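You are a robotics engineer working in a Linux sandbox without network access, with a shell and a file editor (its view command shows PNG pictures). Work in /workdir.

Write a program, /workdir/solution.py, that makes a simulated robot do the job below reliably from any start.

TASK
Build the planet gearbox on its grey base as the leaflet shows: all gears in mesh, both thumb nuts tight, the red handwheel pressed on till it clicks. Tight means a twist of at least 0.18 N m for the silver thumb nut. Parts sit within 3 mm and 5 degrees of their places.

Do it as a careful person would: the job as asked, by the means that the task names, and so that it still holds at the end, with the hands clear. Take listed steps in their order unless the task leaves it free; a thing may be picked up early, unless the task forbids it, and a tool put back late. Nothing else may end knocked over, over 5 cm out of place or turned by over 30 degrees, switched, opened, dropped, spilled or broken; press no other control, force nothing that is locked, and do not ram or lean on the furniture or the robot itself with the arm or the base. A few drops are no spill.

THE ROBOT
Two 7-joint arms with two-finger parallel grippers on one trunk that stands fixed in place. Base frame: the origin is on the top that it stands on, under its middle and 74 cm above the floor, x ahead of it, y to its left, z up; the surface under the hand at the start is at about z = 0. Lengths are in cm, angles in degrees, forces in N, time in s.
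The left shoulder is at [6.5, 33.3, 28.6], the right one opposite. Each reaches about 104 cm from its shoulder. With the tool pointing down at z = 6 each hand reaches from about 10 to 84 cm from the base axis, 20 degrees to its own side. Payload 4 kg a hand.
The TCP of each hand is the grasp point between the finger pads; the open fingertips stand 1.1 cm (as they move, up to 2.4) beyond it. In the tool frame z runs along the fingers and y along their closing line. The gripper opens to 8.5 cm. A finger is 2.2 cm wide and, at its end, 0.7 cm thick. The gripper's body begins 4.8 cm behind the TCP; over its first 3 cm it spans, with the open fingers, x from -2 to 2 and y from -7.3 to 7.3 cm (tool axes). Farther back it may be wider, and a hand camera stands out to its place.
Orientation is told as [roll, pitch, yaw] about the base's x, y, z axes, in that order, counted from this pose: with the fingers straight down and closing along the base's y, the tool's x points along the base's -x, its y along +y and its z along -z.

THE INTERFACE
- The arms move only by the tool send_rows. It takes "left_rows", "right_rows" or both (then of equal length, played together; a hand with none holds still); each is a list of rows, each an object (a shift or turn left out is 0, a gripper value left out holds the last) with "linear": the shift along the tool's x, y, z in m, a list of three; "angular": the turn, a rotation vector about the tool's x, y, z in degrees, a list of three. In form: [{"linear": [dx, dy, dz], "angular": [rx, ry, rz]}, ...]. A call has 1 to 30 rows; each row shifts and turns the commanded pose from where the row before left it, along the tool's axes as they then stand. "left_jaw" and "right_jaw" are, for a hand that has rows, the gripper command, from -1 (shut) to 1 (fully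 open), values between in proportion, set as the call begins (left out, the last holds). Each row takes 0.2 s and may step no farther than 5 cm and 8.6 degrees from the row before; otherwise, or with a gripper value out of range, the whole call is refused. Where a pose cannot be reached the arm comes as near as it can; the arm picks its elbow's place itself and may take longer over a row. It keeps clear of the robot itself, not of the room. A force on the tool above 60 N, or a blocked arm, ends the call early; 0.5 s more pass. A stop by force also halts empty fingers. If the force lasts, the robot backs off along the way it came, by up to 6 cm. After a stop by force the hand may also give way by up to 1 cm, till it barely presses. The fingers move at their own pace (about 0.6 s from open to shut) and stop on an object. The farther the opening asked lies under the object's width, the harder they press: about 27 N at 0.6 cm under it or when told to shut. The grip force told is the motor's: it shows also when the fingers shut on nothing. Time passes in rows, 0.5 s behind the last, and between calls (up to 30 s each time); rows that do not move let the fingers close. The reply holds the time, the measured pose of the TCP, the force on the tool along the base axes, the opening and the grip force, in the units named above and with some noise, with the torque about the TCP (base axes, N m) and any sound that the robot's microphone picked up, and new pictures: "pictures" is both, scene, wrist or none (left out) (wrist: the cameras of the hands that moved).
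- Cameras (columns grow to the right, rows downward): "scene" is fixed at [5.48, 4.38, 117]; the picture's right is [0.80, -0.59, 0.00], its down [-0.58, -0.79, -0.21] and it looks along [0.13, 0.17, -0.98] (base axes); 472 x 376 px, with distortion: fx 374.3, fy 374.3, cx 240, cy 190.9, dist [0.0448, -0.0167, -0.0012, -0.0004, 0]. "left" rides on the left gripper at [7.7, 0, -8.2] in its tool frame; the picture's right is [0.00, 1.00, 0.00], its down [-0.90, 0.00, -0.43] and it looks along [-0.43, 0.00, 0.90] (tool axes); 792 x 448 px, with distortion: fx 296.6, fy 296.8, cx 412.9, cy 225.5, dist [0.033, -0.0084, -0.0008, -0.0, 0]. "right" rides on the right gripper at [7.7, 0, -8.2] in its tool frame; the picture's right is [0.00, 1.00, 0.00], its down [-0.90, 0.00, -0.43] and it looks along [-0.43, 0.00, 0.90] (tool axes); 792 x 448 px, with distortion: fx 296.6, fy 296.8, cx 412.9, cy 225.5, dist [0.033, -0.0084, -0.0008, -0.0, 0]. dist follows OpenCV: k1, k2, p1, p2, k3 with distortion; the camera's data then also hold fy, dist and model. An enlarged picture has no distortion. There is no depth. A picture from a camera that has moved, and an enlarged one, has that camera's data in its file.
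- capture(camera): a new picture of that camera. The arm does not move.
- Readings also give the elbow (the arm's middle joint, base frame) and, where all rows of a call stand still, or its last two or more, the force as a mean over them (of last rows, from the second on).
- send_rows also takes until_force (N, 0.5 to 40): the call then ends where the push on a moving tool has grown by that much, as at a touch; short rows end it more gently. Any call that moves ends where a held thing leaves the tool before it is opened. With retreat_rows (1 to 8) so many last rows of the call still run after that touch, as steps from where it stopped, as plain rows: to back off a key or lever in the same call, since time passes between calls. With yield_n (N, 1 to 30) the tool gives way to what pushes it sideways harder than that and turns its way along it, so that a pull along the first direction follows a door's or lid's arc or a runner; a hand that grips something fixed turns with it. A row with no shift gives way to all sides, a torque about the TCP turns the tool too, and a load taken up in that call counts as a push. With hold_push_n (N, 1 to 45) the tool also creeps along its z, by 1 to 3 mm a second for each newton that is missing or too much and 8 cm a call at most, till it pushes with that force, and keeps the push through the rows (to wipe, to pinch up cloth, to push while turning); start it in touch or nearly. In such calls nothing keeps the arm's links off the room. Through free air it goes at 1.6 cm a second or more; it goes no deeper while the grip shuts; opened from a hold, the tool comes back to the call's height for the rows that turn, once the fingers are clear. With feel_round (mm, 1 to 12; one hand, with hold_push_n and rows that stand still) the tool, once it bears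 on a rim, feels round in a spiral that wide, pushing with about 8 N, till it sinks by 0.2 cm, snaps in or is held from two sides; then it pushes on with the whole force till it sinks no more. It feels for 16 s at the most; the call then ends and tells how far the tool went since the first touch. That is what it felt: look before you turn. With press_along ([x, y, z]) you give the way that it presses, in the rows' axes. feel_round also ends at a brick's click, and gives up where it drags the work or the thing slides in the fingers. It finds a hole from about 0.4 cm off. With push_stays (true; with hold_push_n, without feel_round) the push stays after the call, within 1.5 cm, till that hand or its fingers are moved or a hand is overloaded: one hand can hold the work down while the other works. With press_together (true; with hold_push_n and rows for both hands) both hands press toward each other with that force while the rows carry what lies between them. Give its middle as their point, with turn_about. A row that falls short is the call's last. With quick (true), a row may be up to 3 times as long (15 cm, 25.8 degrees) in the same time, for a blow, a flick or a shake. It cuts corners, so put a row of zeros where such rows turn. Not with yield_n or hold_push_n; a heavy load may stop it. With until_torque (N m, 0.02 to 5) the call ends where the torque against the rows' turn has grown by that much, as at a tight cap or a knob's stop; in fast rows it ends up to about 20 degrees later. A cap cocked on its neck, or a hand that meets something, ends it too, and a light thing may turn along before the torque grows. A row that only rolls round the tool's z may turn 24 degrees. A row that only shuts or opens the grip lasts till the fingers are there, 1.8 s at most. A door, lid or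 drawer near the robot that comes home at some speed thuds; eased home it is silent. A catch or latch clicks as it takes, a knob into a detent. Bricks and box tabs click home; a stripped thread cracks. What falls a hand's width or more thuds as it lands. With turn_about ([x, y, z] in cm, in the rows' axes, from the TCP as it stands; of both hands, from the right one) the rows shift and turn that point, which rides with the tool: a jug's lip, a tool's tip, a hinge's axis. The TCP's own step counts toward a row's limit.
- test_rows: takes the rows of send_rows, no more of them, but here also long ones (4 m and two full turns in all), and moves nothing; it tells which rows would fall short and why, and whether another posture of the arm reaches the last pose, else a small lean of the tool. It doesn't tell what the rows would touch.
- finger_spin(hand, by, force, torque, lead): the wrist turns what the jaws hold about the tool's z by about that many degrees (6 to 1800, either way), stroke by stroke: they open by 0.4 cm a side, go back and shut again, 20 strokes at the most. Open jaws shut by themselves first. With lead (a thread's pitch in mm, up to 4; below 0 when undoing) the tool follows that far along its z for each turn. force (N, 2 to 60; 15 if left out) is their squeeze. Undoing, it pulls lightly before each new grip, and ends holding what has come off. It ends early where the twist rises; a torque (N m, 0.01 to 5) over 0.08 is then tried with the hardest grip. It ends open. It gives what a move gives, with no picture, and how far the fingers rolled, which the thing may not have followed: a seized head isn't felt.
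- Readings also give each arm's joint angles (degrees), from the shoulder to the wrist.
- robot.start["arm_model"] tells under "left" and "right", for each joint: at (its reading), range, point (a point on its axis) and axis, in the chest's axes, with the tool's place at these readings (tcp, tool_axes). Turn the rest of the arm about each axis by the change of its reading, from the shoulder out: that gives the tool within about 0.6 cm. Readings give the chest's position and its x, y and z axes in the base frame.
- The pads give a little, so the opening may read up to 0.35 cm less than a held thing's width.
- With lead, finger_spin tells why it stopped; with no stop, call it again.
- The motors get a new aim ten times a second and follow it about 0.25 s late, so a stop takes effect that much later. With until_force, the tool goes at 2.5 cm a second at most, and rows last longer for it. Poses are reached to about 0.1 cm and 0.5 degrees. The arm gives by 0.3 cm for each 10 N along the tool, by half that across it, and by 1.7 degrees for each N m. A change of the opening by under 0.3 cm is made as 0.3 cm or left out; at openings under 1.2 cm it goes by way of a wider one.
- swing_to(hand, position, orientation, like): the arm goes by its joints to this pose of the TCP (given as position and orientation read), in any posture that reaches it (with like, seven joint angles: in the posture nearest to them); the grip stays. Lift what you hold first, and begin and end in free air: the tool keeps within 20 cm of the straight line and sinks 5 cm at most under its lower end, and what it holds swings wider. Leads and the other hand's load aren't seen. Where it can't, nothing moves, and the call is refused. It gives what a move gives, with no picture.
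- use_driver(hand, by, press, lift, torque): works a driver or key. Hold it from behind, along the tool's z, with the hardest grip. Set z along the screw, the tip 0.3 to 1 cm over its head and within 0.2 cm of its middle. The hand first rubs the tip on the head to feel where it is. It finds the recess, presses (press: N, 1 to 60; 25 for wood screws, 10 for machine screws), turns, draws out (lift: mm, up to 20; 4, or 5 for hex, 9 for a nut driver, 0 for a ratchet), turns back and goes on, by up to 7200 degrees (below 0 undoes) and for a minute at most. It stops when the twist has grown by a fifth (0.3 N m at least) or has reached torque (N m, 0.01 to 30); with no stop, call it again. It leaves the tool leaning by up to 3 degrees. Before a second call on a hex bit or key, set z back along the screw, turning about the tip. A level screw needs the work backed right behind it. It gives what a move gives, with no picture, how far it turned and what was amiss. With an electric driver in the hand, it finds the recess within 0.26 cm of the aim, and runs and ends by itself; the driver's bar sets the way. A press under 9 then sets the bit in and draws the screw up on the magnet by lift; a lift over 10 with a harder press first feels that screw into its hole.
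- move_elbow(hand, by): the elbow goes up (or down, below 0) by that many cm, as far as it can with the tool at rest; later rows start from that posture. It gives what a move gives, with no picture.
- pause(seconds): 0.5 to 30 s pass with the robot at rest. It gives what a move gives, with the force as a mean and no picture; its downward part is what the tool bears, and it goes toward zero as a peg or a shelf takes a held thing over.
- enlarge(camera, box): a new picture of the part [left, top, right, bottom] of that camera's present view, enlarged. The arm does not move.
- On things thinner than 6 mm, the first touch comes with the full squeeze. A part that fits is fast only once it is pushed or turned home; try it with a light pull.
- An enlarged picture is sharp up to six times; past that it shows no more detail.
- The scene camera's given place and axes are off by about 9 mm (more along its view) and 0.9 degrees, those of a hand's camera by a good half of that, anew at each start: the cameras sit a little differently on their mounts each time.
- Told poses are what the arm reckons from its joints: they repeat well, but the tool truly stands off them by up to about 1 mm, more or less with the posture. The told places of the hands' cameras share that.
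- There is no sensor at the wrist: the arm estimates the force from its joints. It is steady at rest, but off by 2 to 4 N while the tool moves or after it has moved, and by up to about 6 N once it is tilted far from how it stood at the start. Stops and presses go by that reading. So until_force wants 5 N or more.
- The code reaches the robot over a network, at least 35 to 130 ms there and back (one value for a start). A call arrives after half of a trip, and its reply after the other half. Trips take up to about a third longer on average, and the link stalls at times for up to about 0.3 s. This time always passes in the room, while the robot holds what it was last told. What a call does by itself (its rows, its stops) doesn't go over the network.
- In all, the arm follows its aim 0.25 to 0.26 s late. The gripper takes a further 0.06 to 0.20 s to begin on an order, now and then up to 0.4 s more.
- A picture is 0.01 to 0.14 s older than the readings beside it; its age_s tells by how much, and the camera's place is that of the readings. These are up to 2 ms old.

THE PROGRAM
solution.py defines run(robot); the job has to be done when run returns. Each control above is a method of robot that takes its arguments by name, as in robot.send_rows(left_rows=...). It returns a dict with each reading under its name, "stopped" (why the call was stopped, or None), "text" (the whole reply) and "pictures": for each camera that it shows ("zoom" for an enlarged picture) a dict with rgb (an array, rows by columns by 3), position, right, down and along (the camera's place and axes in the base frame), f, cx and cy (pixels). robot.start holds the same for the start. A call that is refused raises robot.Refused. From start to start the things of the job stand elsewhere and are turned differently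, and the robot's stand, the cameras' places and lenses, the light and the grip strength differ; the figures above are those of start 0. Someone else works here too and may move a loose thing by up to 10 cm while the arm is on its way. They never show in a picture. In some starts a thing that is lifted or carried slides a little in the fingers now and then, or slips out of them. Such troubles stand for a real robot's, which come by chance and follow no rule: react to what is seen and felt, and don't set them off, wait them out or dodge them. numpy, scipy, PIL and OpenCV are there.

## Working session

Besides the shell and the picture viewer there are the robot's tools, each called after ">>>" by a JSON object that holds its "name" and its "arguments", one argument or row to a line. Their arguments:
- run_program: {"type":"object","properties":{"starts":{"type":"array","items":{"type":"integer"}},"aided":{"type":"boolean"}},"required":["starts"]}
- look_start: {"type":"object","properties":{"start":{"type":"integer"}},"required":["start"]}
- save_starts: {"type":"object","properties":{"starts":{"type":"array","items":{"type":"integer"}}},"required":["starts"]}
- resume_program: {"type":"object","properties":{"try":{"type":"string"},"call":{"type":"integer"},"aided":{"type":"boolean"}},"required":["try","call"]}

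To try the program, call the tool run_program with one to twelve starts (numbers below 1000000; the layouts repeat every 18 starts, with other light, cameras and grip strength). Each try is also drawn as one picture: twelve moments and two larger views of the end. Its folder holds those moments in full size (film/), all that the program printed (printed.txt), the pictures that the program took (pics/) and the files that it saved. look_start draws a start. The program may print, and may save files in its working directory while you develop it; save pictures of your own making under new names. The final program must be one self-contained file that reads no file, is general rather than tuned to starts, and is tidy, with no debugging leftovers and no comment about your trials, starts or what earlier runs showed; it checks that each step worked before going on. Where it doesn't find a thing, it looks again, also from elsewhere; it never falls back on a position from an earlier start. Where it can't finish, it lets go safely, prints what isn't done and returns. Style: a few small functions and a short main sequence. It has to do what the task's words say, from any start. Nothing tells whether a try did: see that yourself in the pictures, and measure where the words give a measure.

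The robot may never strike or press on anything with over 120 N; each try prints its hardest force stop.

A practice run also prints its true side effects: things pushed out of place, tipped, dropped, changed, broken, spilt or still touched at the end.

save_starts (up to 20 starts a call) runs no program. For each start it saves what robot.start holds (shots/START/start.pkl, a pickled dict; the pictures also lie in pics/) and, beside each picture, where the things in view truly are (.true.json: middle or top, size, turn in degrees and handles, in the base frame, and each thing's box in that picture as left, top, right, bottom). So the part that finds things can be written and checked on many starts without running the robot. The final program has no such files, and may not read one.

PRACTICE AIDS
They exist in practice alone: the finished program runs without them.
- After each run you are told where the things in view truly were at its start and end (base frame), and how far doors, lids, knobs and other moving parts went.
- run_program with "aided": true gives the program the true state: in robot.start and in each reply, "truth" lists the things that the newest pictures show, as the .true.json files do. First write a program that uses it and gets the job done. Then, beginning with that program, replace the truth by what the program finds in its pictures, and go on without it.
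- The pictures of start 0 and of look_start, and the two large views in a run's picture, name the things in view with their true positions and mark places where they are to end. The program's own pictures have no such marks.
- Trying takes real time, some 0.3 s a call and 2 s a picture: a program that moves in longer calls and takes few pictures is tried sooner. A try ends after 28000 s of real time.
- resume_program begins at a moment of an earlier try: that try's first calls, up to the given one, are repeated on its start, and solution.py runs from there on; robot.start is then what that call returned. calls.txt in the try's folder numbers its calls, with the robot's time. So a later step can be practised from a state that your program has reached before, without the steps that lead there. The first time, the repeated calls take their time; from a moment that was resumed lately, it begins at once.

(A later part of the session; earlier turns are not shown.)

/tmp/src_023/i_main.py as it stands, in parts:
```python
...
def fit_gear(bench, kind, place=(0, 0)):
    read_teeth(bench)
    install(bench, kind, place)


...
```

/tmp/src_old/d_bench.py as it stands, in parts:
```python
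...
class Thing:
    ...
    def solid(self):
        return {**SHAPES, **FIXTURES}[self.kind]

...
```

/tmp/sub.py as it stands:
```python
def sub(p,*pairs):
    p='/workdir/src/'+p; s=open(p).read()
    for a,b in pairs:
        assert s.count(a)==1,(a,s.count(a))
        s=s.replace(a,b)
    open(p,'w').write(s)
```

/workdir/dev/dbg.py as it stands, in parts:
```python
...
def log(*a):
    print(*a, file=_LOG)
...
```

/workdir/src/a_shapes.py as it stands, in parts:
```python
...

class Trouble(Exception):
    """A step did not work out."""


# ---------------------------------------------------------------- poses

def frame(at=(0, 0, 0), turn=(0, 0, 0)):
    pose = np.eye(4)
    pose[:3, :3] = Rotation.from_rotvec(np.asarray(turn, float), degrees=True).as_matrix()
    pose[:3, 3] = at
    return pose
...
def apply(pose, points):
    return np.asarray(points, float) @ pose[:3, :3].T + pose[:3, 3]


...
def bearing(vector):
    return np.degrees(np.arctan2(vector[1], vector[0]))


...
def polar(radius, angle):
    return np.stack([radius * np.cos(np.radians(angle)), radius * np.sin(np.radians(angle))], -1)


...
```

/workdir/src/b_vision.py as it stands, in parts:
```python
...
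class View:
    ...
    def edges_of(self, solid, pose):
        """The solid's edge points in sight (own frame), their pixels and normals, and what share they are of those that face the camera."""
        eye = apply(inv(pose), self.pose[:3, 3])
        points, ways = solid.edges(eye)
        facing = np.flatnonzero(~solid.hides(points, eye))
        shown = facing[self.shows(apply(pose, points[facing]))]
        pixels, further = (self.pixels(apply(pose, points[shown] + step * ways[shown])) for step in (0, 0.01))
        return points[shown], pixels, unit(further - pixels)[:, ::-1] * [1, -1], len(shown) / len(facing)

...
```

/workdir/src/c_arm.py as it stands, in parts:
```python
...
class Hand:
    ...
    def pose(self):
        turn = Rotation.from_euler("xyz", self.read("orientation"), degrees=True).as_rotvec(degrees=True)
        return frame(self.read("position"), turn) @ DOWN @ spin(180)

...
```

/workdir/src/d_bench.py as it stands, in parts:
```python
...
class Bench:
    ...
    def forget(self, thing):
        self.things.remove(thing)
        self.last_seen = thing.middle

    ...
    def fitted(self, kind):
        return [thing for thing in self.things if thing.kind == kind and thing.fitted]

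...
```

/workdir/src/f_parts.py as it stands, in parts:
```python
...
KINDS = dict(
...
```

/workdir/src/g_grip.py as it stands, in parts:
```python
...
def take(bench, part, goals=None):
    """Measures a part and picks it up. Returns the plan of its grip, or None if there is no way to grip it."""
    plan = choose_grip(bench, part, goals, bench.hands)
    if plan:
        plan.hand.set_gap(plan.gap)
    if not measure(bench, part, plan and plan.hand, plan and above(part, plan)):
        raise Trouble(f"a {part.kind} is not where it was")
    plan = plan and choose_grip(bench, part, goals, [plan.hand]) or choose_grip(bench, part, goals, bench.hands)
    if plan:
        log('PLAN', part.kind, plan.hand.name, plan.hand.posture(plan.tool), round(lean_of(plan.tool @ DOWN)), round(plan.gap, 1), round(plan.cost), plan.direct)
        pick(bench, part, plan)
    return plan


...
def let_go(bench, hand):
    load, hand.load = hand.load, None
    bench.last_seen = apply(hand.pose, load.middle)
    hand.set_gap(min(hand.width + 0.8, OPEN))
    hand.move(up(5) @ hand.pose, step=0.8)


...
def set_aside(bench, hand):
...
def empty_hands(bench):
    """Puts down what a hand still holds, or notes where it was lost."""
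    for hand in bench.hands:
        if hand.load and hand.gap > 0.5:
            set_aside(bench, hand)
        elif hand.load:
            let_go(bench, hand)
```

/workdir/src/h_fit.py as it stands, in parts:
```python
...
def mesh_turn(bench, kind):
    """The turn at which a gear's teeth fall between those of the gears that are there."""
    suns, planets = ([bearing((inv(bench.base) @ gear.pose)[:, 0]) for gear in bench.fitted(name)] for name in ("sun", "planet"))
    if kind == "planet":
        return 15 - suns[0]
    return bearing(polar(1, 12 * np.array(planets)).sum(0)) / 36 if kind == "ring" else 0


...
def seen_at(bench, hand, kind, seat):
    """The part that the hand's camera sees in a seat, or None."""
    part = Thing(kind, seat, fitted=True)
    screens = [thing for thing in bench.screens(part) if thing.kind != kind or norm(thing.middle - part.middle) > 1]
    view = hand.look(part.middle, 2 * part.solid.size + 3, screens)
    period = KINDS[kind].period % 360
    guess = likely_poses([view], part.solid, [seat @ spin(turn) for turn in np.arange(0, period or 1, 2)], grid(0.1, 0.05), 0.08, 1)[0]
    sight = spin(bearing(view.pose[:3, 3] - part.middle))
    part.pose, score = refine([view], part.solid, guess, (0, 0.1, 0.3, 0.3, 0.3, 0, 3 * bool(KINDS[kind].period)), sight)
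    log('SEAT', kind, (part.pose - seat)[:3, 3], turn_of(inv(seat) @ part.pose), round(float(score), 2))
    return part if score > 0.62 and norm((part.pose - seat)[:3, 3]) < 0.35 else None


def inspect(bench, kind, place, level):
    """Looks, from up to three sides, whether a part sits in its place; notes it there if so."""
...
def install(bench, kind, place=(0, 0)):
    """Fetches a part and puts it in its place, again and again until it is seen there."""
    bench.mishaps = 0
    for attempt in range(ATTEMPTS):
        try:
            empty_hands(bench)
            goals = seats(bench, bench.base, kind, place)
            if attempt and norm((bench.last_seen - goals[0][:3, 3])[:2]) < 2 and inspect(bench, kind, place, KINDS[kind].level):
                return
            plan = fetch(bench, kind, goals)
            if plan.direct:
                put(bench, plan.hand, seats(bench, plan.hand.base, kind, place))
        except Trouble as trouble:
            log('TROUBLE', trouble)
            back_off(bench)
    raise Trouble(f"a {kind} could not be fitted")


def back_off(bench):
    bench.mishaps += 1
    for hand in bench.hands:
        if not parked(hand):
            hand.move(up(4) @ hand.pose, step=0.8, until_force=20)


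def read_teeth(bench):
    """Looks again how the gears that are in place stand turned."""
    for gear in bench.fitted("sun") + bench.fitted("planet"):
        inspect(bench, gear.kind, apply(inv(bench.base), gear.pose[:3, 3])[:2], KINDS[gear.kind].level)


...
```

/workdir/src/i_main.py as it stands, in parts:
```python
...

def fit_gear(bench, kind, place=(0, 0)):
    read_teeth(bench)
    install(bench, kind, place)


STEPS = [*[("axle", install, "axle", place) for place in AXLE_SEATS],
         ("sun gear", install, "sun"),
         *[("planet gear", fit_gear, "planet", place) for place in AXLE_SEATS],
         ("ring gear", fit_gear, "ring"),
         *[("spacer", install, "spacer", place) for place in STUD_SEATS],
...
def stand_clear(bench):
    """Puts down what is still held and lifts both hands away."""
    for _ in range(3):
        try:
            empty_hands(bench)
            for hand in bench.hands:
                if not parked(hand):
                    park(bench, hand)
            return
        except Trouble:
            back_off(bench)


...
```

```bash
cd /workdir; cat src/e_base.py src/f_parts.py; cat dev/main.py dev/drop.py
```

```text
# ---------------------------------------------------------------- the base, the cameras' true places and the leaflet

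def base_in(view):
    """The pose of the base in a wide view, or None: it is the dark patch that its edges fit."""
    grey = cv2.medianBlur(view.rgb[..., 1], 15)
    depth = cv2.distanceTransform(np.pad(np.uint8(grey < 0.68 * np.percentile(grey, 75)), 1), cv2.DIST_L2, 5)[1:-1, 1:-1]
    for _ in range(4):
        _, radius, _, pixel = cv2.minMaxLoc(depth)
        cv2.circle(depth, pixel, int(2 * radius) + 1, 0, -1)
        guesses = [frame(view.ground(pixel, BASE_HEIGHT)) @ spin(angle) for angle in range(0, 360, 3)]
        pose, score = max((refine([view], BASE, guess, (2, 2, 2, 1, 1, 0, 5), reaches=(0.6, 0.4, 0.3, 0.2, 0.1))
                           for guess in likely_poses([view], BASE, guesses, grid(5, 0.3), 0.25, 6)), key=lambda fit: fit[1])
        if score > 0.7:
            return frame(view.ground(view.pixels(pose[:3, 3]), BASE_HEIGHT)) @ spin(bearing(pose[:, 0]))
    return None


def find_base(hands):
    """Raises both hands in front of the robot and looks down for the base."""
    for hand in hands:
        hand.move(raised(hand.pose, 38), step=3)
    for hand in sorted(hands, key=lambda hand: -abs(hand.pose[1, 3])):
        hand.swing(tool_pose((36, 0.75 * hand.shoulder[1], 38), 0))
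    for size, across, hand in product((42, 60), (0, 15, -15), hands):
        base = base_in(hand.look((30, hand.pose[1, 3] / 2 + across, 0), size))
        if base is not None:
            return base
    raise Trouble("the base is not to be seen")


def calibrate(bench, hand):
    """Looks at the base from all round, to learn where this hand's camera sits and where this hand has the base."""
    centre, views, seen = bench.base[:3, 3], [], []
    obstacles = bench.obstacles(hand)
    for turn, tilt, aside, back in ((-130, 0, 0, 15), (-65, 20, 2, 13), (0, 0, -3, 14), (65, -20, 3, 13), (130, 0, 0, 12), (40, 0, 0, 10)):
        poses = [tool_pose(centre, bearing(centre - hand.shoulder) + turn, tilt * share) @ frame((0, aside, -back))
                 for share in (1, -1, 0)]
        for pose in [pose for pose in poses if bench.allows(hand, pose, OPEN, obstacles, 2)][:1]:
            travel(bench, hand, pose)
            view = hand.look(centre, 17)
            guess = likely_poses([view], BASE, [bench.base @ up(z) for z in range(-2, 3)], grid(3, 0.2), 0.2, 1)[0]
            base, score = refine([view], BASE, guess, (2, 2, 2, 2, 2, 0, 3), reaches=(0.6, 0.4, 0.3, 0.2, 0.1))
            if score > 0.5:
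                views.append(view)
                seen.append(view.pixels(apply(base, BASE.rims[::20])))
    if len(views) < 4:
        raise Trouble(f"the {hand.name} camera does not make out the base")

    def model(numbers):
        return bench.base @ frame(numbers[:3], numbers[3:6]), frame(numbers[6:9], numbers[9:])

    def misfit(numbers):
        base, error = model(numbers)
        pixels = [view.pixels(apply(base, BASE.rims[::20]), view.told @ error) for view in views]
        return np.r_[np.ravel(np.subtract(pixels, seen)) / 3, numbers / leeway]

    leeway = np.array([3, 3, 0.01, 0.03, 0.03, 3, 0.8, 0.8, 1.5, 0.8, 0.8, 0.8])
    rough = least_squares(misfit, np.zeros(12), loss="soft_l1").x
    fine = fit_edges(views, BASE, lambda numbers: model(rough + numbers), leeway, (0.15, 0.1, 0.05, 0.05))
    hand.base, hand.mount_error = model(rough + fine)
    bench.base = bench.things[0].pose = hand.base


def find_leaflet(bench):
    """Looks at the leaflet behind the base, and puts its true pose in place of the rough ones."""
    guesses = [bench.leaflet_at(26.5, y, angle) for y in range(-12, 13, 3) for angle in range(-10, 11)]
    for turn, tilt, hand in product((0, 15, -15), (30, 20), sorted(bench.hands, key=parked)):
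        pose = bench.base @ tool_pose((4, 0, 34), 180 + turn, tilt)
        if bench.allows(hand, pose, OPEN, bench.obstacles(hand), 2) and visit(bench, hand, [pose]):
            view = hand.look(apply(bench.base, (24, 0, 8)), 55)
            guess = likely_poses([view], LEAFLET, guesses, grid(4, 0.15), 0.2, 1)[0]
            pose, score = refine([view], LEAFLET, guess, (1, 1, 0, 0, 0, 1, 0), reaches=(0.3, 0.3))
            log('LEAFLET', pose[:3, 3], bearing(pose[:, 0]), score)
            if score > 0.7:
                bench.things = [thing for thing in bench.things if thing.kind != "leaflet"] + [Thing("leaflet", pose)]
                return


# ---------------------------------------------------------------- finding the parts

Band = namedtuple("Band", "width low high centre", defaults=[(0, 0)])


@dataclass
class Kind:
    count: int
    period: float       # the turn after which it looks the same again; 0 if it is round
    two_way: bool       # whether either end may be up
    bands: list = ()    # where it is gripped; only the first will do for its seat
    tips: float = 0     # how far down it the fingertips may go at its seat
    level: float = 0    # how high over the base it comes to rest
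    entry: float = 0    # how high over that it first meets the gearbox
    lying: float = 90   # how far it leans when it has fallen over


KINDS = dict(
    axle=Kind(3, 0, True, [Band(1.2, 0.9, 3.7)], 2.2, -1.2, 1.2),
    sun=Kind(1, 30, False, [Band(1.2, 3, 6.2)], 3.6, -1, 1, lying=108),
    planet=Kind(3, 30, False, [Band(2.08, 1.2, 2.4), Band(4.05, 0, 1.2)], 1.35, 0, 3.6),
    ring=Kind(1, 10, True, [Band(1.7, 0, 1.4, (6.05, 0))], 0.25, 0, 1.2, lying=0),
    spacer=Kind(2, 0, True, [Band(2, 0, 2.5)], 0.9, 0, 4.7),
    plate=Kind(1, 360, True, [Band(7.8, 0, 0.9, (0.9, 0)), *[Band(3.2, 0, 0.9, (0, y)) for y in (-6.2, 6.2)]], 0.15, 2.5, 3, lying=0),
    bush=Kind(1, 0, False, [Band(2.56, 0.9, 1.7), Band(1.76, 0, 0.9)], 1.08, 2.5, 3),
    nut=Kind(2, 0, False, [Band(2.72, 0.6, 1.7)], 0.6, 4.1, 0.6),
    wheel=Kind(1, 0, False, [Band(4.34, 1, 2.15)], 1.1, 4.5, 1),
    holder=Kind(1, 360, True, lying=0),
)
TINTS = dict(holder=(0.33, -0.23), plate=(-0.13, -0.01), ring=(0.19, -0.22), sun=(0.62, -0.41), wheel=(1.25, 0.02),
             planet=(-0.55, 0.5), bush=(0.27, -0.56))
GREYS = ("nut", "spacer", "axle")
SURE = 0.78


def grounded(solid, turn):
    """The pose of a solid, so turned, that rests on the bench with its middle over the origin."""
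    pose = turn @ frame(-solid.middle)
    return up(-apply(pose, solid.rims)[:, 2].min()) @ pose


def stances(kind, leans, step):
    """Ways for a part to rest on the bench."""
    solid, period = SHAPES[kind], KINDS[kind].period
    turns = np.arange(0, period or 1, (30 if period == 360 else 12) / solid.radius)
    for lean in leans:
        for heading, turn in product(range(0, 360, step), turns[::2]) if lean % 180 else product([0], turns):
            yield grounded(solid, spin(heading) @ pitch(lean) @ spin(turn))


def plausible(bench, view, part):
    """Whether a part could be there: it is not inside the bench or the gearbox, and if its kind is grey, so is the picture of it."""
    column, row = np.clip(view.pixels(part.skin), 0, view.limit).astype(int).T
    if part.kind in GREYS and norm(np.median(view.tones[row, column, 1:], axis=0)) > 0.42:
        return False
    skin = part.skin + (0, 0, 0.35)
    return skin[:, 2].min() > 0 and all(thing.solid.holds(apply(inv(thing.pose), skin), thing.solid.core).mean() < 0.12
                                        for thing in bench.things if thing.kind in FIXTURES or thing.fitted)


def tilted(views, kind, guesses, tolerance):
    """The poses near the guesses, tilted and turned about their middles, that agree most with the pictures."""
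    solid, angles = SHAPES[kind], (0, -3, 3) if KINDS[kind].period else [0]
    shifts = grid(3 * tolerance, 0.6 * tolerance, np.eye(3)[:1 + len(views)])
    for step in (9, 3):
        turns = [frame(solid.middle, tilt) @ spin(angle) @ frame(-solid.middle)
                 for tilt, angle in product(grid((2 + solid.large) * step, step), angles)]
        guesses = likely_poses(views, solid, [guess @ turn for guess in guesses for turn in turns], shifts, tolerance * step / 9, 3)
    return guesses


def best_fit(views, kind, guesses, reach, leeway, hints):
    """The pose within reach of the guesses (or near the hints, if it may tilt) that fits the pictures best, and its score."""
    solid = SHAPES[kind]
    tolerance = max(0.18, solid.size / 25)
    guesses = likely_poses(views[-1:], solid, guesses, grid(reach, reach / 18), tolerance, 12)
    if len(views) > 1:
        sight = unit(apply(guesses[0], solid.middle) - views[-1].pose[:3, 3])
        guesses = likely_poses(views, solid, guesses, grid(4 * leeway[2], 0.1, [sight]), tolerance, 12)
    if leeway[3] > 1:
        guesses += tilted(views, kind, guesses[:3] + hints, tolerance) + hints
    guesses = likely_poses(views, solid, guesses, grid(reach / 4, reach / 40), tolerance / 2, 4)
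    return max((refine(views, solid, guess, (*leeway, 5 * bool(KINDS[kind].period))) for guess in guesses), key=lambda fit: fit[1])


def recognise(bench, views, kinds, point, reach, hints=()):
    """What the pictures most likely show about a point: a part that stands on the bench, else one that lies on it, else one that rests anyhow."""
    def resting(kind, leans, step, floors, leeway):
        solid, pixel, lying = SHAPES[kind], views[-1].pixels(point), KINDS[kind].lying
        leans = [lean for lean in leans or [lying] if lean <= lying or not KINDS[kind].two_way]
        guesses = [frame((*views[-1].ground(pixel, floor + apply(pose, solid.middle)[2])[:2], floor)) @ pose
                   for floor in floors for pose in stances(kind, leans, step)]
        pose, score = best_fit(views, kind, guesses, reach, leeway, [hint.pose for hint in (*hints, best) if hint and hint.kind == kind])
        return Thing(kind, pose, score=score * plausible(bench, views[-1], Thing(kind, pose)))

    best, floors = None, (0, 1.6, 3.4, 5.2) if norm((point - bench.base[:3, 3])[:2]) < 13 else [0]
    for way in (((0, 180), 360, [0], (0.5, 0.5, 0.05, 0.03, 0.03, 0)), (None, 6, [0], (0.5, 0.5, 0.01, 0.03, 0.03, 4)),
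                ((0, 20, 38, 55, 72, 90, 108, 130, 155, 180), 15, floors, (0.5, 0.5, 0.5, 8, 8, 8))):
        found = max((resting(kind, *way) for kind in kinds), key=lambda thing: thing.score)
        log('  stance', found.kind, round(lean_of(found.pose)), round(float(found.score), 2))
        best = best if best and found.score < best.score + 0.08 else found
        if best.score > 0.86:
            break
    return best


def patches(view, mask, height, least):
    """The middles of the patches of a mask that are at least so many square cm large."""
    _, _, sizes, middles = cv2.connectedComponentsWithStats(np.uint8(mask))
    points = view.ground(middles[1:], height)
    return [point for point, size in zip(points, sizes[1:, -1]) if size > least * view.scale(point) ** 2]


def suspects(bench, view):
    """Yields the places of a wide view that the known things do not explain, each with the kinds that it might be."""
    def is_new(point, kinds, apart):
        return all(norm((thing.middle - point)[:2]) > apart for thing in bench.things if thing.kind in kinds)

    ground = view.ground(np.dstack(np.meshgrid(*map(np.arange, view.limit + 1)))[::3, ::3])
    shown = bench.within(ground, 1.2) & view.shows(ground.reshape(-1, 3)).reshape(ground.shape[:2])
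    shown = widen(~shown.repeat(3, 0).repeat(3, 1), 6)[:len(view.rgb), :len(view.rgb[0])] == 0
    if shown.mean() < 0.05:
        return
    tints = cv2.GaussianBlur(view.tones[..., 1:], (0, 0), 1.5)
    tints -= np.median(tints[shown], axis=0)
    unlike = np.array([norm(tints - tint, axis=2) / (0.4 * norm(tint) + 0.02) for tint in TINTS.values()])
    for kind, own in zip(TINTS, unlike):
        for point in patches(view, shown & (own < 1) & (own == unlike.min(0)), 1.2, SHAPES[kind].radius ** 2 / 7):
            if bench.lacks(kind) and is_new(point, [kind], 3):
                yield point, [kind]
    view.disregard(bench.things, 8)
    for point in patches(view, widen(shown & ~view.explained & (view.edge_field()[0] > 0.025), 2), 1.5, 1.5):
        if any(map(bench.lacks, GREYS)) and is_new(point, GREYS, 1.5):
            yield point, list(filter(bench.lacks, GREYS))


def viewpoints(bench, hand, point, back):
    """Tool poses from which the camera sees a point, the handiest first."""
    obstacles, now = bench.obstacles(hand), hand.posture(hand.pose)[5]
    options = []
    for heading, tilt, more in product(range(0, 360, 20), (0, 20, -20, 35, -35), (0, 4)):
        pose = tool_pose(point, heading, tilt) @ up(-back - more)
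        swivel, *_, roll = hand.posture(pose)
        options.append((20 * abs(tilt) + 60 * more + 30 * max(0, abs(swivel) - 85) + abs(roll - now) + 30 * bench.whim(), pose))
    for _, pose in sorted(options, key=lambda option: option[0]):
        eye = (pose @ hand.mount)[:3, 3]
        if bench.allows(hand, pose, hand.gap, obstacles, 1.5) and not any(thing.hides([point], eye)[0] for thing in bench.tall()):
            yield pose


def handier(bench, point):
    return sorted(bench.hands, key=lambda hand: norm((point - hand.shoulder)[:2]) + 18 * parked(hand))


def look_over(bench, point, back):
    """Looks at the bench round a point with the handier hand, and notes what is there. Returns the view, if there is one."""
    for hand in handier(bench, point):
        if visit(bench, hand, viewpoints(bench, hand, point, back)):
            view = hand.look(point, back + 4, bench.tall())
            for place, kinds in suspects(bench, view):
                size = max(SHAPES[kind].size for kind in kinds)
                close = hand.look(place, 2.5 * size + 3, [thing for thing in bench.things if thing.kind in FIXTURES])
                close.disregard(bench.things, int(0.2 * close.scale(place)))
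                thing = recognise(bench, [close], kinds, place, 1.2 + size / 2)
                log('SEEN', thing.kind, thing.middle, round(lean_of(thing.pose)), round(float(thing.score), 2))
                if thing.score > (0.68 if thing.kind in GREYS else 0.55):
                    bench.note(thing)
            for thing in [thing for thing in bench.things if thing.score <= SURE]:
                measure(bench, thing)
            return view
    return None


def search(bench, kinds, back):
    """Looks the bench over from back cm away, beginning where a part was last seen, until no part of these kinds is missing."""
    spots = bench.spots(4, 3)
    spots = spots[room_round(spots, bench.tall()) > 2]
    spots = spots[np.argsort(norm(spots - bench.last_seen, axis=1))]
    while len(spots) and any(map(bench.lacks, kinds)):
        view = look_over(bench, spots[norm(spots - spots[0], axis=1) < 0.7 * back].mean(0), back)
        spots = spots[~((norm(spots - spots[0], axis=1) < 5) | (view is not None and view.shows(spots, 40)))]


def look_at(bench, hand, part):
    return hand.look(part.middle, 2 * part.solid.size + 3, bench.screens(part))


def measure(bench, part, hand=None, hover=None):
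    """Looks at a part from the side and then from the hover pose (or from any two sides), and corrects its pose.

    If it is not there, it is forgotten. Tells whether it is there.
    """
    hand = hand or handier(bench, part.middle)[0]
    back = 6 + part.solid.size
    hover = next(viewpoints(bench, hand, part.middle, back + 4), hand.pose) if hover is None else hover
    roll = hand.posture(hover)[5]
    sides = (pose for pose in viewpoints(bench, hand, part.middle, back) if 60 < abs(hand.posture(pose)[5] - roll) < 130)
    views = [look_at(bench, hand, part)] if visit(bench, hand, sides) else []
    views += [look_at(bench, hand, part)] if visit(bench, hand, [hover]) else []
    views = [view for view in views if view.edges_of(part.solid, part.pose)[3] > 0.63] or views
    found = recognise(bench, views, [part.kind], part.middle, 1.6, [part]) if views else part
    log('MEASURE', part.kind, found.middle, round(lean_of(found.pose), 1), round(float(found.score), 2), 'moved', found.middle - part.middle, len(views))
    if found.score < 0.6:
        bench.forget(part)
        return False
    part.pose, part.score = found.pose, 1
    return True


RESUME = None
_STEP = [0]
_survey = survey
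def _wrap(k, name, step, *details):
    def f(bench, *d):
        _STEP[:] = [k]; log('=====', k, name, 'cpu', round(_tm.process_time()), 'wall', round(_tm.time() - _T0))
        step(bench, *d)
        save(bench, str(k))
    return (name, f, *details)
_T0 = _tm.time()
STEPS = [_wrap(k, *s) for k, s in enumerate(STEPS)]
def survey(robot):
    if RESUME:
        return restore(robot, RESUME)
    bench = _survey(robot)
    for h in bench.hands: log('CAL', h.base[:3, 3], turn_of(h.base), h.mount_error[:3, 3], turn_of(h.mount_error))
    log('COUNT', {k: len(bench.loose(k)) for k in KINDS if len(bench.loose(k)) != KINDS[k].count}, 'odd', [(t.kind, t.middle.round(1).tolist(), round(lean_of(t.pose)), round(float(t.score), 2)) for t in bench.things if t.kind in KINDS and (lean_of(t.pose) > 1 or t.score < SURE)])
    save(bench, 'scan')
    return bench
#TAIL
if RESUME and RESUME.split('s_')[-1][:-4].isdigit(): STEPS = STEPS[int(RESUME.split('s_')[-1][:-4]) + 1:]


# ---- development only: drops parts over the gearbox
_hover, _DROP = hover, {}
def hover(bench, hand, goals):
    if not _DROP:
        _DROP['r'] = R = np.random.default_rng(int(abs(bench.base[:2, 3]).sum() * 1e4) + SEED)
        _DROP['todo'] = set(R.choice(POOL, min(NDROP, len(POOL)), replace=False).tolist())
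        log('DROPS', _DROP['todo'])
    R, load = _DROP['r'], hand.load
    k = _STEP[0]
    if k in _DROP['todo']:
        _DROP['todo'].discard(k)
        goal = ranked_goals(bench, hand, load.pose, hand.width, goals, least=-0.3)[0][1]
        tool = goal @ inv(load.pose)
        top = max(t.skin[:, 2].max() for t in bench.things if t.fitted or t.kind == 'base')
        for _ in range(10):
            off = np.r_[polar(R.uniform(0.8, 6.5), R.uniform(0, 360)), top - goal[2, 3] + R.uniform(1.5, 3.5)]
            if visit(bench, hand, [frame(off) @ tool]):
                break
        log('DROPPED', load.kind, off, apply(hand.pose, load.middle))
        hand.set_gap(min(OPEN, hand.width + 1))
        hand.call('pause', seconds=1.0)
        hand.set_gap(0)
        raise Trouble('dropped on purpose')
    return _hover(bench, hand, goals)
SEED, NDROP, POOL = 1, 5, [2, 3, 4, 5, 6, 7, 7, 8, 9, 10, 11, 12, 14, 16]
```

```bash
cd /workdir; cp -r src /tmp/src_027; cat > /tmp/e.py <<'E'
import sys; sys.path.insert(0,'/tmp')
from sub import sub
sub('a_shapes.py',('''class Trouble(Exception):
    """A step did not work out."""
''','''class Trouble(Exception):
    """One attempt did not work out."""


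class Stuck(Exception):
    """A step has failed too often to go on."""


SETBACKS = Trouble, ArithmeticError, ValueError   # a fit that breaks down on an odd picture is a failed attempt too
'''))
sub('b_vision.py',("len(shown) / len(facing)","len(shown) / max(len(facing), 1)"))
sub('g_grip.py',('''    """Puts down what a hand still holds, or notes where it was lost."""
    for hand in bench.hands:
        if hand.load and hand.gap > 0.5:
            set_aside(bench, hand)
        elif hand.load:
            let_go(bench, hand)''','''    """Puts down what a hand still holds, or notes where it was lost. Tells whether a part was put down."""
    for hand in bench.hands:
        if hand.load and hand.gap > 0.5:
            set_aside(bench, hand)
            return True
        if hand.load:
            let_go(bench, hand)
    return False'''))
sub('h_fit.py',
('''    suns, planets = ([bearing((inv(bench.base) @ gear.pose)[:, 0]) for gear in bench.fitted(name)] for name in ("sun", "planet"))
    if kind == "planet":
        return 15 - suns[0]
    return bearing(polar(1, 12 * np.array(planets)).sum(0)) / 36 if kind == "ring" else 0
''','''    mates = bench.fitted(dict(sun="planet", planet="sun", ring="planet").get(kind))
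    turns = np.array([bearing((inv(bench.base) @ gear.pose)[:, 0]) for gear in mates])
    phase = bearing(polar(1, 12 * turns).sum(0)) / 12
    return phase / 3 if kind == "ring" else (15 - phase) * bool(mates)
'''),
("score > 0.62 and","score > 0.7 + 0.1 * part.solid.large and"),
('''            empty_hands(bench)
            goals''','''            if (empty_hands(bench) or attempt == 0) and kind in ("planet", "ring", "plate"):
                check_gears(bench)
            goals'''),
('''        except Trouble as trouble:
            log('TROUBLE', trouble)
            back_off(bench)
    raise Trouble(f"a {kind} could not be fitted")''','''        except SETBACKS as trouble:
            log('TROUBLE', repr(trouble))
            back_off(bench)
    raise Stuck(f"the {kind} could not be fitted")'''),
('''        except Trouble as trouble:
            log('TROUBLE', trouble)
            back_off(bench)
    raise Trouble("a nut could not be tightened")''','''        except SETBACKS as trouble:
            log('TROUBLE', repr(trouble))
            back_off(bench)
    raise Stuck("the nut could not be tightened")'''),
('''def read_teeth(bench):
    """Looks again how the gears that are in place stand turned."""
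    for gear in bench.fitted("sun") + bench.fitted("planet"):
        inspect(bench, gear.kind, apply(inv(bench.base), gear.pose[:3, 3])[:2], KINDS[gear.kind].level)
''','''def check_gears(bench):
    """Looks again how the gears that were put in stand turned, and refits one that has left its seat."""
    for gear in bench.fitted("sun") + bench.fitted("planet") + bench.fitted("ring"):
        place = apply(inv(bench.base), gear.pose[:3, 3])[:2]
        if not inspect(bench, gear.kind, place, KINDS[gear.kind].level):
            log('TROUBLE unseated', gear.kind)
            bench.forget(gear)
            return install(bench, gear.kind, place)
'''))
sub('f_parts.py',)
sub('g_grip.py',('raise Trouble(f"a {part.kind} is not where it was")','raise Trouble(f"the {part.kind} is not where it was")'))
sub('i_main.py',('''def fit_gear(bench, kind, place=(0, 0)):
    read_teeth(bench)
    install(bench, kind, place)


''',''),
('("planet gear", fit_gear,','("planet gear", install,'),('("ring gear", fit_gear,','("ring gear", install,'),
('''        except Trouble:
            back_off''','''        except SETBACKS:
            back_off'''),
('''    except Trouble as trouble:
        print''','''    except (Stuck, *SETBACKS) as trouble:
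        print'''))
E
python3 /tmp/e.py; ./mkd.sh 027_start40/s_7.pkl; grep -n "SAVE" runs/027_start40/log.txt | head -12; cat dev/state.py | head -40
```

```text
1622 solution.py
261:SAVE scan call 214
305:SAVE 0 call 250
345:SAVE 1 call 285
466:SAVE 2 call 391
507:SAVE 3 call 427
598:SAVE 4 call 509
685:SAVE 5 call 588
742:SAVE 6 call 640
966:SAVE 7 call 823
1067:SAVE 8 call 903
1126:SAVE 9 call 953
1165:SAVE 10 call 987


def save(bench, tag):
    hs = [{k: v for k, v in h.__dict__.items() if k not in ('robot', 'readings', 'load')} for h in bench.hands]
    td = lambda t: dict(kind=t.kind, pose=t.pose, fitted=t.fitted, score=t.score)
    loads = [h.load and td(h.load) for h in bench.hands]
    extra = {k: v for k, v in bench.__dict__.items() if k not in ('hands', 'things')}
    _pk.dump((hs, loads, extra, [td(t) for t in bench.things], _N), open(f's_{tag}.pkl', 'wb'))
    log('SAVE', tag, 'call', _N[1])


def restore(robot, path):
    hs, loads, extra, things, n = _pk.load(open(path, 'rb'))
    _N[:] = n
    readings, hands = dict(robot.start), []
    for d, l in zip(hs, loads):
        h = Hand.__new__(Hand); h.__dict__.update(d, robot=robot, readings=readings, load=l and Thing(**l)); hands.append(h)
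    bench = Bench.__new__(Bench); bench.__dict__.update(extra, hands=hands, things=[Thing(**t) for t in things])
    _B[:] = [bench]
    return bench
```

>>> {"name": "resume_program", "arguments": {
  "try": "027_start40",
  "call": 823
}}

```text
start 40: the program ran to its end; ended at 2712 s after 456 calls; force stops 0; side effects: none; picture: runs/028_start40/film.png
truly, at the start (base frame, cm): steel axle middle [18.2, 23.0, 2.3], turned 90.0 degrees; blue planet gear middle [9.9, 45.6, 1.2], turned 132.0 degrees; steel axle middle [27.5, 4.4, 2.3], turned -73.0 degrees; blue planet gear middle [21.6, 45.3, 1.2], turned 75.0 degrees; steel axle middle [58.5, 2.7, 2.3], turned -158.0 degrees; blue planet gear middle [15.0, 54.5, 1.2], turned 171.0 degrees; orange sun gear middle [27.8, -11.7, 3.3], turned 88.0 degrees; plywood ring gear middle [36.9, 46.1, 0.7], turned 110.0 degrees; clear bridge plate middle [43.1, -1.6, 0.5], turned -89.0 degrees; black spacer middle [27.1, -0.9, 1.3], turned -177.0 degrees; brass collar bush middle [51.5, -24.6, 0.9], turned 123.0 degrees; silver thumb nut middle [41.7, -29.1, 0.9], turned -176.0 degrees; silver thumb nut middle [30.5, -21.7, 0.9], turned -96.0 degrees; red handwheel middle [19.0, -14.0, 1.2], turned 105.0 degrees; gearbox leaflet middle [61.1, 31.2, 13.3], turned -89.0 degrees; axle holder middle [34.3, -3.0, 0.8], turned -90.0 degrees
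truly, at the end (base frame, cm): steel axle middle [37.9, 22.5, 2.7], turned 101.0 degrees; blue planet gear middle [32.5, 25.6, 2.8], turned -129.0 degrees; steel axle middle [32.5, 25.6, 2.7], turned -35.0 degrees; blue planet gear middle [37.9, 22.5, 2.8], turned -129.0 degrees; steel axle middle [32.5, 19.4, 2.7], turned 35.0 degrees; blue planet gear middle [32.5, 19.4, 2.8], turned 172.0 degrees; orange sun gear middle [34.3, 22.5, 3.9], turned 54.0 degrees; plywood ring gear middle [34.3, 22.5, 2.3], turned -28.0 degrees; clear bridge plate middle [35.3, 22.5, 4.5], turned -90.0 degrees; black spacer middle [34.3, 13.7, 2.8], turned 153.0 degrees; black spacer middle [34.3, 31.3, 2.8], turned 55.0 degrees; silver thumb nut middle [34.3, 31.3, 5.8], turned -158.0 degrees; silver thumb nut middle [34.3, 13.7, 5.8], turned -70.0 degrees; red handwheel middle [34.3, 22.5, 7.3], turned 150.0 degrees
The gearbox is built.
```

```bash
cd /workdir; awk '/^===== 10/{p=1} /^===== 11/{p=0} p' runs/028_start40/log.txt | grep -v "^ #\|stance\| look \| off " | sed 's/  */ /g' | cut -c1-130 | head -80
```

```text
===== 10 bridge plate cpu 13 wall 836
SEAT sun [ 0.05 -0.06 0. ] [-0.23 -0.01 23.53] 0.88
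SEAT planet [-0.07 -0.1 -0.03] [ 0.01 -0.05 21.96] 0.16
 #912 1739.3 r send_4 [34.43, 31.23, 12.02] [-0.1, 0.0, -94.0] F [-1.68, 0.92, -0.99] g 2.81 0.0 j [66, 68, -1, 26, 1, 87, 20] 
 #913 1744.2 r swing0 [37.9, 22.49, 14.6] [-0.1, -0.1, 179.8] F [-3.9, -0.4, 0.3] g 2.81 0.0 j [61, 53, 2, 52, -2, 75, -59] 
SEAT planet [-0.1 0.02 0.03] [-0.18 0.18 22.96] 0.9
SEAT planet [-0.01 -0.06 0.04] [ 0.5 0.26 22.59] 0.91
SEAT planet [-0.11 0.01 -0.01] [-0.44 0.43 18.46] 0.89
SEAT ring [-0.1 0.17 -0.04] [-0.26 -0.09 7.68] 0.56
 #922 1754.4 r swing0 [34.34, 22.41, 14.56] [0.1, 0.1, -100.3] F [-2.3, -2.5, -0.8] g 2.81 0.0 j [63, 50, 0, 58, 0, 72, 17] 
SEAT ring [-0.02 0.08 -0.03] [-0.28 0.03 3.73] 0.46
 #925 1761.5 r swing0 [34.43, 22.49, 14.62] [0.2, 0.0, -20.2] F [-1.0, -1.4, -0.9] g 2.81 0.1 j [63, 50, 0, 58, 0, 72, 97] 
SEAT ring [0.11 0.11 0.24] [-0.5 0.19 6.49] 0.63
TROUBLE unseated ring
SEAT sun [ 0.07 0.02 -0.02] [ 0.11 -0.21 23.96] 0.84
SEAT planet [ 0.01 0.02 -0.03] [-0.66 -0.67 22.88] 0.92
SEAT planet [ 0.05 -0.05 0.04] [-0.33 -0.06 22.71] 0.96
SEAT planet [ 0. 0.03 -0.03] [-0.37 -0.74 18.54] 0.86
 #936 1769.8 r swing0 [46.35, 11.03, 18.78] [0.2, 0.3, -47.8] F [-3.7, -0.6, -2.5] g 2.81 0.1 j [47, 44, -1, 62, 0, 73, 85] 
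 #937 1771.2 r swing0 [54.44, -2.51, 22.94] [0.1, 0.3, -75.3] F [-2.8, -1.2, -0.2] g 2.81 0.1 j [32, 39, -1, 64, 0, 76, 72] 
 #938 1772.5 r swing0 [58.42, -17.18, 27.18] [-0.1, 0.2, -102.8] F [-2.2, -0.5, -1.0] g 2.81 0.0 j [17, 34, 1, 65, -1, 81, 61] 
 #939 1774.1 r swing0 [58.17, -31.73, 31.36] [0.0, 0.2, -130.1] F [-2.8, -0.9, -0.3] g 2.81 0.1 j [1, 30, -1, 66, 0, 85, 48] 
 #940 1775.5 r swing0 [54.13, -44.96, 35.53] [0.1, 0.2, -157.6] F [-2.9, 0.2, 0.0] g 2.81 0.0 j [-14, 25, 0, 65, 0, 90, 37] 
 #941 1777.1 r swing0 [47.05, -56.04, 39.67] [-0.2, -0.1, 174.9] F [-1.6, -0.9, -0.8] g 2.81 0.0 j [-29, 22, 0, 62, 0, 96, 25] 
 #942 1779.2 r swing0 [37.77, -64.21, 43.82] [-0.1, 0.2, 147.7] F [-1.1, -0.5, -0.4] g 2.81 0.1 j [-44, 19, 1, 59, -1, 102, 13] 
 #943 1780.6 r swing0 [27.03, -69.28, 48.02] [0.0, 0.0, 119.9] F [-2.1, -1.8, -0.3] g 2.81 0.1 j [-59, 17, 2, 54, 0, 109, 0] 
 #944 1783.2 l swing0 [37.81, 55.61, 40.41] [0.1, 0.2, -144.4] F [-2.5, 1.8, -0.3] g 2.76 0.0 j [-36, 10, 0, 77, 0, 92, 0] 
 #945 1784.7 l swing0 [40.49, 43.42, 32.9] [-0.1, -0.2, -162.9] F [-1.3, 1.8, 1.1] g 2.76 0.0 j [-17, 7, 0, 94, 0, 78, 0] 
 #946 1786.2 l swing0 [39.09, 32.0, 25.51] [0.0, 0.1, 178.5] F [-0.9, 1.7, -0.8] g 2.76 0.1 j [1, 7, -1, 110, 0, 64, 0] 
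 #947 1787.8 l swing0 [34.24, 22.53, 17.94] [-0.2, 0.0, 160.1] F [0.2, 1.2, -0.5] g 2.76 0.0 j [19, 10, -1, 123, 1, 48, -1] 
SEEN ring [34.22 22.92 3.01] 6 0.86
 #952 1808.2 r send_4 {'right_jaw': -0.44} [27.02, -69.36, 48.0] [0.1, -0.1, 120.1] F [-2.02, -1.35, -1.0] g 2.4 0.1 j [-59, 17, 2
 #953 1810.1 l swing0 [39.06, 32.08, 25.47] [0.3, 0.1, 178.5] F [0.3, 1.6, -1.2] g 2.76 0.0 j [2, 7, 1, 110, 0, 64, 1] 
 #954 1812.4 l swing0 [40.51, 43.4, 32.95] [0.2, 0.1, -163.2] F [-0.3, 2.7, 0.4] g 2.76 0.0 j [-16, 7, 1, 95, 0, 78, 1] 
 #955 1813.9 l swing0 [37.84, 55.62, 40.49] [0.0, 0.0, -144.4] F [-1.5, 1.6, -2.1] g 2.76 0.1 j [-33, 10, 3, 77, 0, 93, 0] 
 #956 1815.6 l swing0 [30.7, 66.98, 48.02] [-0.1, -0.1, -126.0] F [-0.7, 1.5, -1.1] g 2.76 0.1 j [-53, 17, 1, 54, 0, 109, 0] 
 #957 1817.9 r swing0 [37.68, -64.29, 44.09] [0.0, -0.2, 130.0] F [-2.1, -1.7, -0.8] g 2.4 0.1 j [-46, 19, -3, 58, 1, 103, -6] 
 #958 1820.0 r swing0 [47.09, -56.05, 40.05] [0.0, 0.1, 139.9] F [-1.4, -1.2, -0.3] g 2.4 0.0 j [-30, 22, 0, 62, 0, 96, -11] 
 #959 1821.5 r swing0 [54.31, -44.87, 35.99] [0.1, -0.3, 150.0] F [-2.5, 0.2, 0.0] g 2.4 0.0 j [-14, 26, 0, 63, 0, 91, -16] 
 #960 1822.9 r swing0 [58.25, -31.42, 31.92] [0.1, 0.1, 160.3] F [-3.7, -0.3, -0.2] g 2.4 0.1 j [2, 30, 0, 64, 0, 86, -21] 
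 #961 1824.3 r swing0 [58.44, -16.97, 28.0] [0.0, 0.0, 170.3] F [0.1, -0.7, -0.7] g 2.4 0.0 j [17, 34, 0, 64, 0, 82, -27] 
 #962 1825.7 r swing0 [54.46, -2.19, 23.97] [0.2, -0.2, -179.8] F [-1.7, -1.0, -0.8] g 2.4 0.0 j [32, 40, -1, 62, 0, 79, -32] 
 #963 1827.9 r swing0 [46.37, 11.45, 19.98] [0.0, -0.2, -170.2] F [-2.7, -0.8, -1.0] g 2.4 0.0 j [47, 45, -1, 59, 0, 76, -38] 
 #964 1829.3 r swing0 [34.23, 22.94, 15.96] [0.2, -0.1, -160.0] F [-3.2, -1.2, -1.1] g 2.4 0.0 j [63, 50, 0, 55, 0, 75, -43] 
 #967 1834.8 r swing0 [28.46, 23.13, 8.62] [-2.4, -5.0, -90.4] F [-1.9, -2.0, -0.3] g 2.4 0.0 j [67, 56, -2, 58, 2, 71, 21] 
MEASURE ring [34.29 22.85 3.02] 6.1 0.9 moved [ 0.07 -0.07 0.01] 2
PLAN ring right [ 68.13 58.35 59.27 0.37 68.44 -21.27] 6 2.4 71 True
 #970 1867.2 r send_4 {'right_jaw': -0.44} [28.44, 23.11, 8.66] [-2.4, -5.0, -90.5] F [-1.57, -1.96, -1.06] g 2.4 0.1 j [67, 56, -
 #971 1868.7 r swing0 [28.55, 23.1, 8.73] [-2.4, -5.5, -90.5] F [-1.2, -3.0, -1.3] g 2.4 0.0 j [67, 56, -2, 58, 2, 72, 21] 
 #972 1870.8 r send_8 {'until_force': 10} [28.37, 23.11, 5.93] [-2.5, -5.5, -90.9] F [-2.27, -1.61, 0.58] g 2.4 0.0 j [67, 58, -2,
 #973 1872.3 r send_5 {'until_force': 10} [28.31, 23.16, 5.31] [-2.4, -5.5, -90.4] F [-2.5, -0.97, -0.06] g 2.4 0.1 j [67, 58, -2,
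 #974 1874.8 r send_4 {'right_jaw': -1.0} [28.33, 23.16, 5.3] [-2.3, -5.6, -90.5] F [-1.23, -1.15, 0.25] g 1.68 42.2 j [67, 58, -2
 #975 1876.4 r send_5 [28.23, 23.18, 7.24] [-2.5, -5.5, -90.4] F [-4.17, -0.34, -1.56] g 1.68 41.9 j [67, 57, -2, 58, 2, 71, 20] 
LOAD ring [0.01 5.93 2.66] change [ 0.06 -0.14 -0.09] [ 0.53 -1.04 0.21] 0.84
 #978 1883.3 r send_7 [28.23, 23.2, 14.04] [-2.5, -5.5, -90.4] F [-4.86, -1.51, -2.3] g 1.68 42.1 j [67, 53, -3, 54, 2, 79, 20] 
 #979 1884.6 r swing0 [28.5, 22.23, 14.03] [-0.7, -0.7, -87.7] F [-1.7, -1.2, -0.5] g 1.68 41.8 j [67, 48, -1, 65, 1, 69, 24] 
 #980 1886.5 r send_7 [28.44, 22.17, 7.53] [-0.8, -0.5, -87.8] F [-2.19, -0.18, -0.86] g 1.68 41.4 j [67, 52, -2, 69, 1, 60, 24] 
LOAD ring [0.02 5.92 2.67] change [ 0.01 -0.01 0. ] [0.01 0.07 0.11] 0.83
 #983 1892.3 r send_5 {'until_force': 10} [28.45, 22.26, 6.43] [-0.8, -0.5, -87.8] F [-3.68, -1.11, 0.01] g 1.68 41.9 j [67, 53, -
 #984 1893.4 r send_3 {'until_force': 10} [28.54, 22.2, 5.99] [-0.9, -0.6, -88.3] F [-2.55, 0.77, -0.38] g 1.68 41.2 j [67, 53, -2
 #985 1894.5 r send_3 {'until_force': 10} [28.51, 22.19, 5.79] [-1.0, -0.6, -87.8] F [-2.6, 0.56, -1.66] g 1.68 41.6 j [66, 53, -2
 #986 1897.9 r send_14 {'until_force': 6} [28.41, 22.26, 4.4] [-0.6, -0.7, -87.8] F [-3.08, -1.04, 2.38] g 1.68 41.6 j [67, 54, -2
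 height [-0.07 0.04 0.07] [-0.1 -0.15 0.1 ]
 #987 1899.8 r send_4 {'right_jaw': -0.41} [28.41, 22.26, 4.4] [-0.5, -0.7, -87.8] F [-2.6, 0.39, -1.18] g 2.56 0.1 j [67, 54, -2,
 #988 1902.2 r send_9 [28.42, 22.25, 9.1] [-0.5, -0.7, -87.8] F [-2.94, -1.19, -1.15] g 2.56 0.1 j [67, 51, -2, 68, 2, 62, 24] 
SEAT ring [-0.01 0.04 0.01] [-0.36 -0.25 7.35] 0.93
 #991 1905.8 r send_4 {'right_jaw': 1.0} [28.41, 22.25, 9.08] [-0.5, -0.7, -87.8] F [-2.9, -1.41, -1.27] g 8.52 0.1 j [67, 51, -2,
 #992 1907.5 r send_3 [28.42, 22.25, 10.03] [-0.5, -0.7, -87.8] F [-1.66, -2.31, -2.11] g 8.52 0.0 j [67, 50, -2, 68, 2, 63, 24] 
 #993 1909.3 r swing0 [37.3, 10.71, 13.28] [-0.2, -0.1, -124.1] F [-1.8, 0.1, -2.3] g 8.52 0.1 j [54, 40, 0, 82, 0, 58, 2] 
 #994 1911.2 r swing0 [42.24, -1.66, 16.66] [0.0, 0.0, -160.1] F [-4.3, -0.4, -1.3] g 8.52 0.1 j [40, 31, -1, 92, 0, 57, -21] 
 #997 1917.2 r swing0 [43.16, -1.63, 7.96] [0.0, -0.1, -88.7] F [-2.6, 0.0, 1.4] g 8.52 0.1 j [40, 39, 0, 96, 0, 45, 51] 
 #998 1918.8 r send_5 [43.21, -1.56, 3.74] [0.0, -0.1, -88.7] F [-3.26, -1.13, 1.06] g 8.52 0.0 j [40, 44, 0, 98, 0, 39, 51] 
MEASURE plate [42.24 -1.77 0.46] 0.0 0.93 moved [-0.04 -0.14 0.02] 2
PLAN plate right [ 40.08 45.63 98.41 -0.04 35.97 -51.16] 0 8.5 47 True
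 #1001 1923.5 r send_4 {'right_jaw': 1.0} [43.21, -1.56, 3.75] [0.0, -0.1, -88.7] F [-3.19, -1.3, 1.25] g 8.52 0.2 j [40, 44, 0, 9
 #1002 1925.9 r send_5 [43.2, -1.58, 8.0] [0.0, 0.0, -88.7] F [-2.53, -0.27, -1.01] g 8.52 0.0 j [40, 39, -1, 96, 0, 45, 51] 
 #1003 1926.6 r swing0 [43.05, -1.77, 7.96] [0.0, -0.1, -88.7] F [-2.8, 0.3, -0.8] g 8.52 0.0 j [40, 39, -1, 96, 0, 45, 51] 
 #1004 1928.1 r send_5 [43.2, -1.69, 3.75] [-0.1, -0.1, -88.7] F [-2.55, -1.3, -0.24] g 8.52 0.1 j [40, 43, 0, 98, 0, 39, 52] 
 #1005 1929.9 r send_6 {'until_force': 10} [43.11, -1.74, 2.23] [-0.1, -0.1, -88.7] F [-2.63, -0.55, -0.83] g 8.52 0.1 j [40, 45, 
 #1006 1931.4 r send_5 {'until_force': 10} [43.12, -1.76, 1.52] [0.0, -0.1, -88.7] F [-1.78, -0.43, -0.05] g 8.52 0.0 j [40, 46, 0
```

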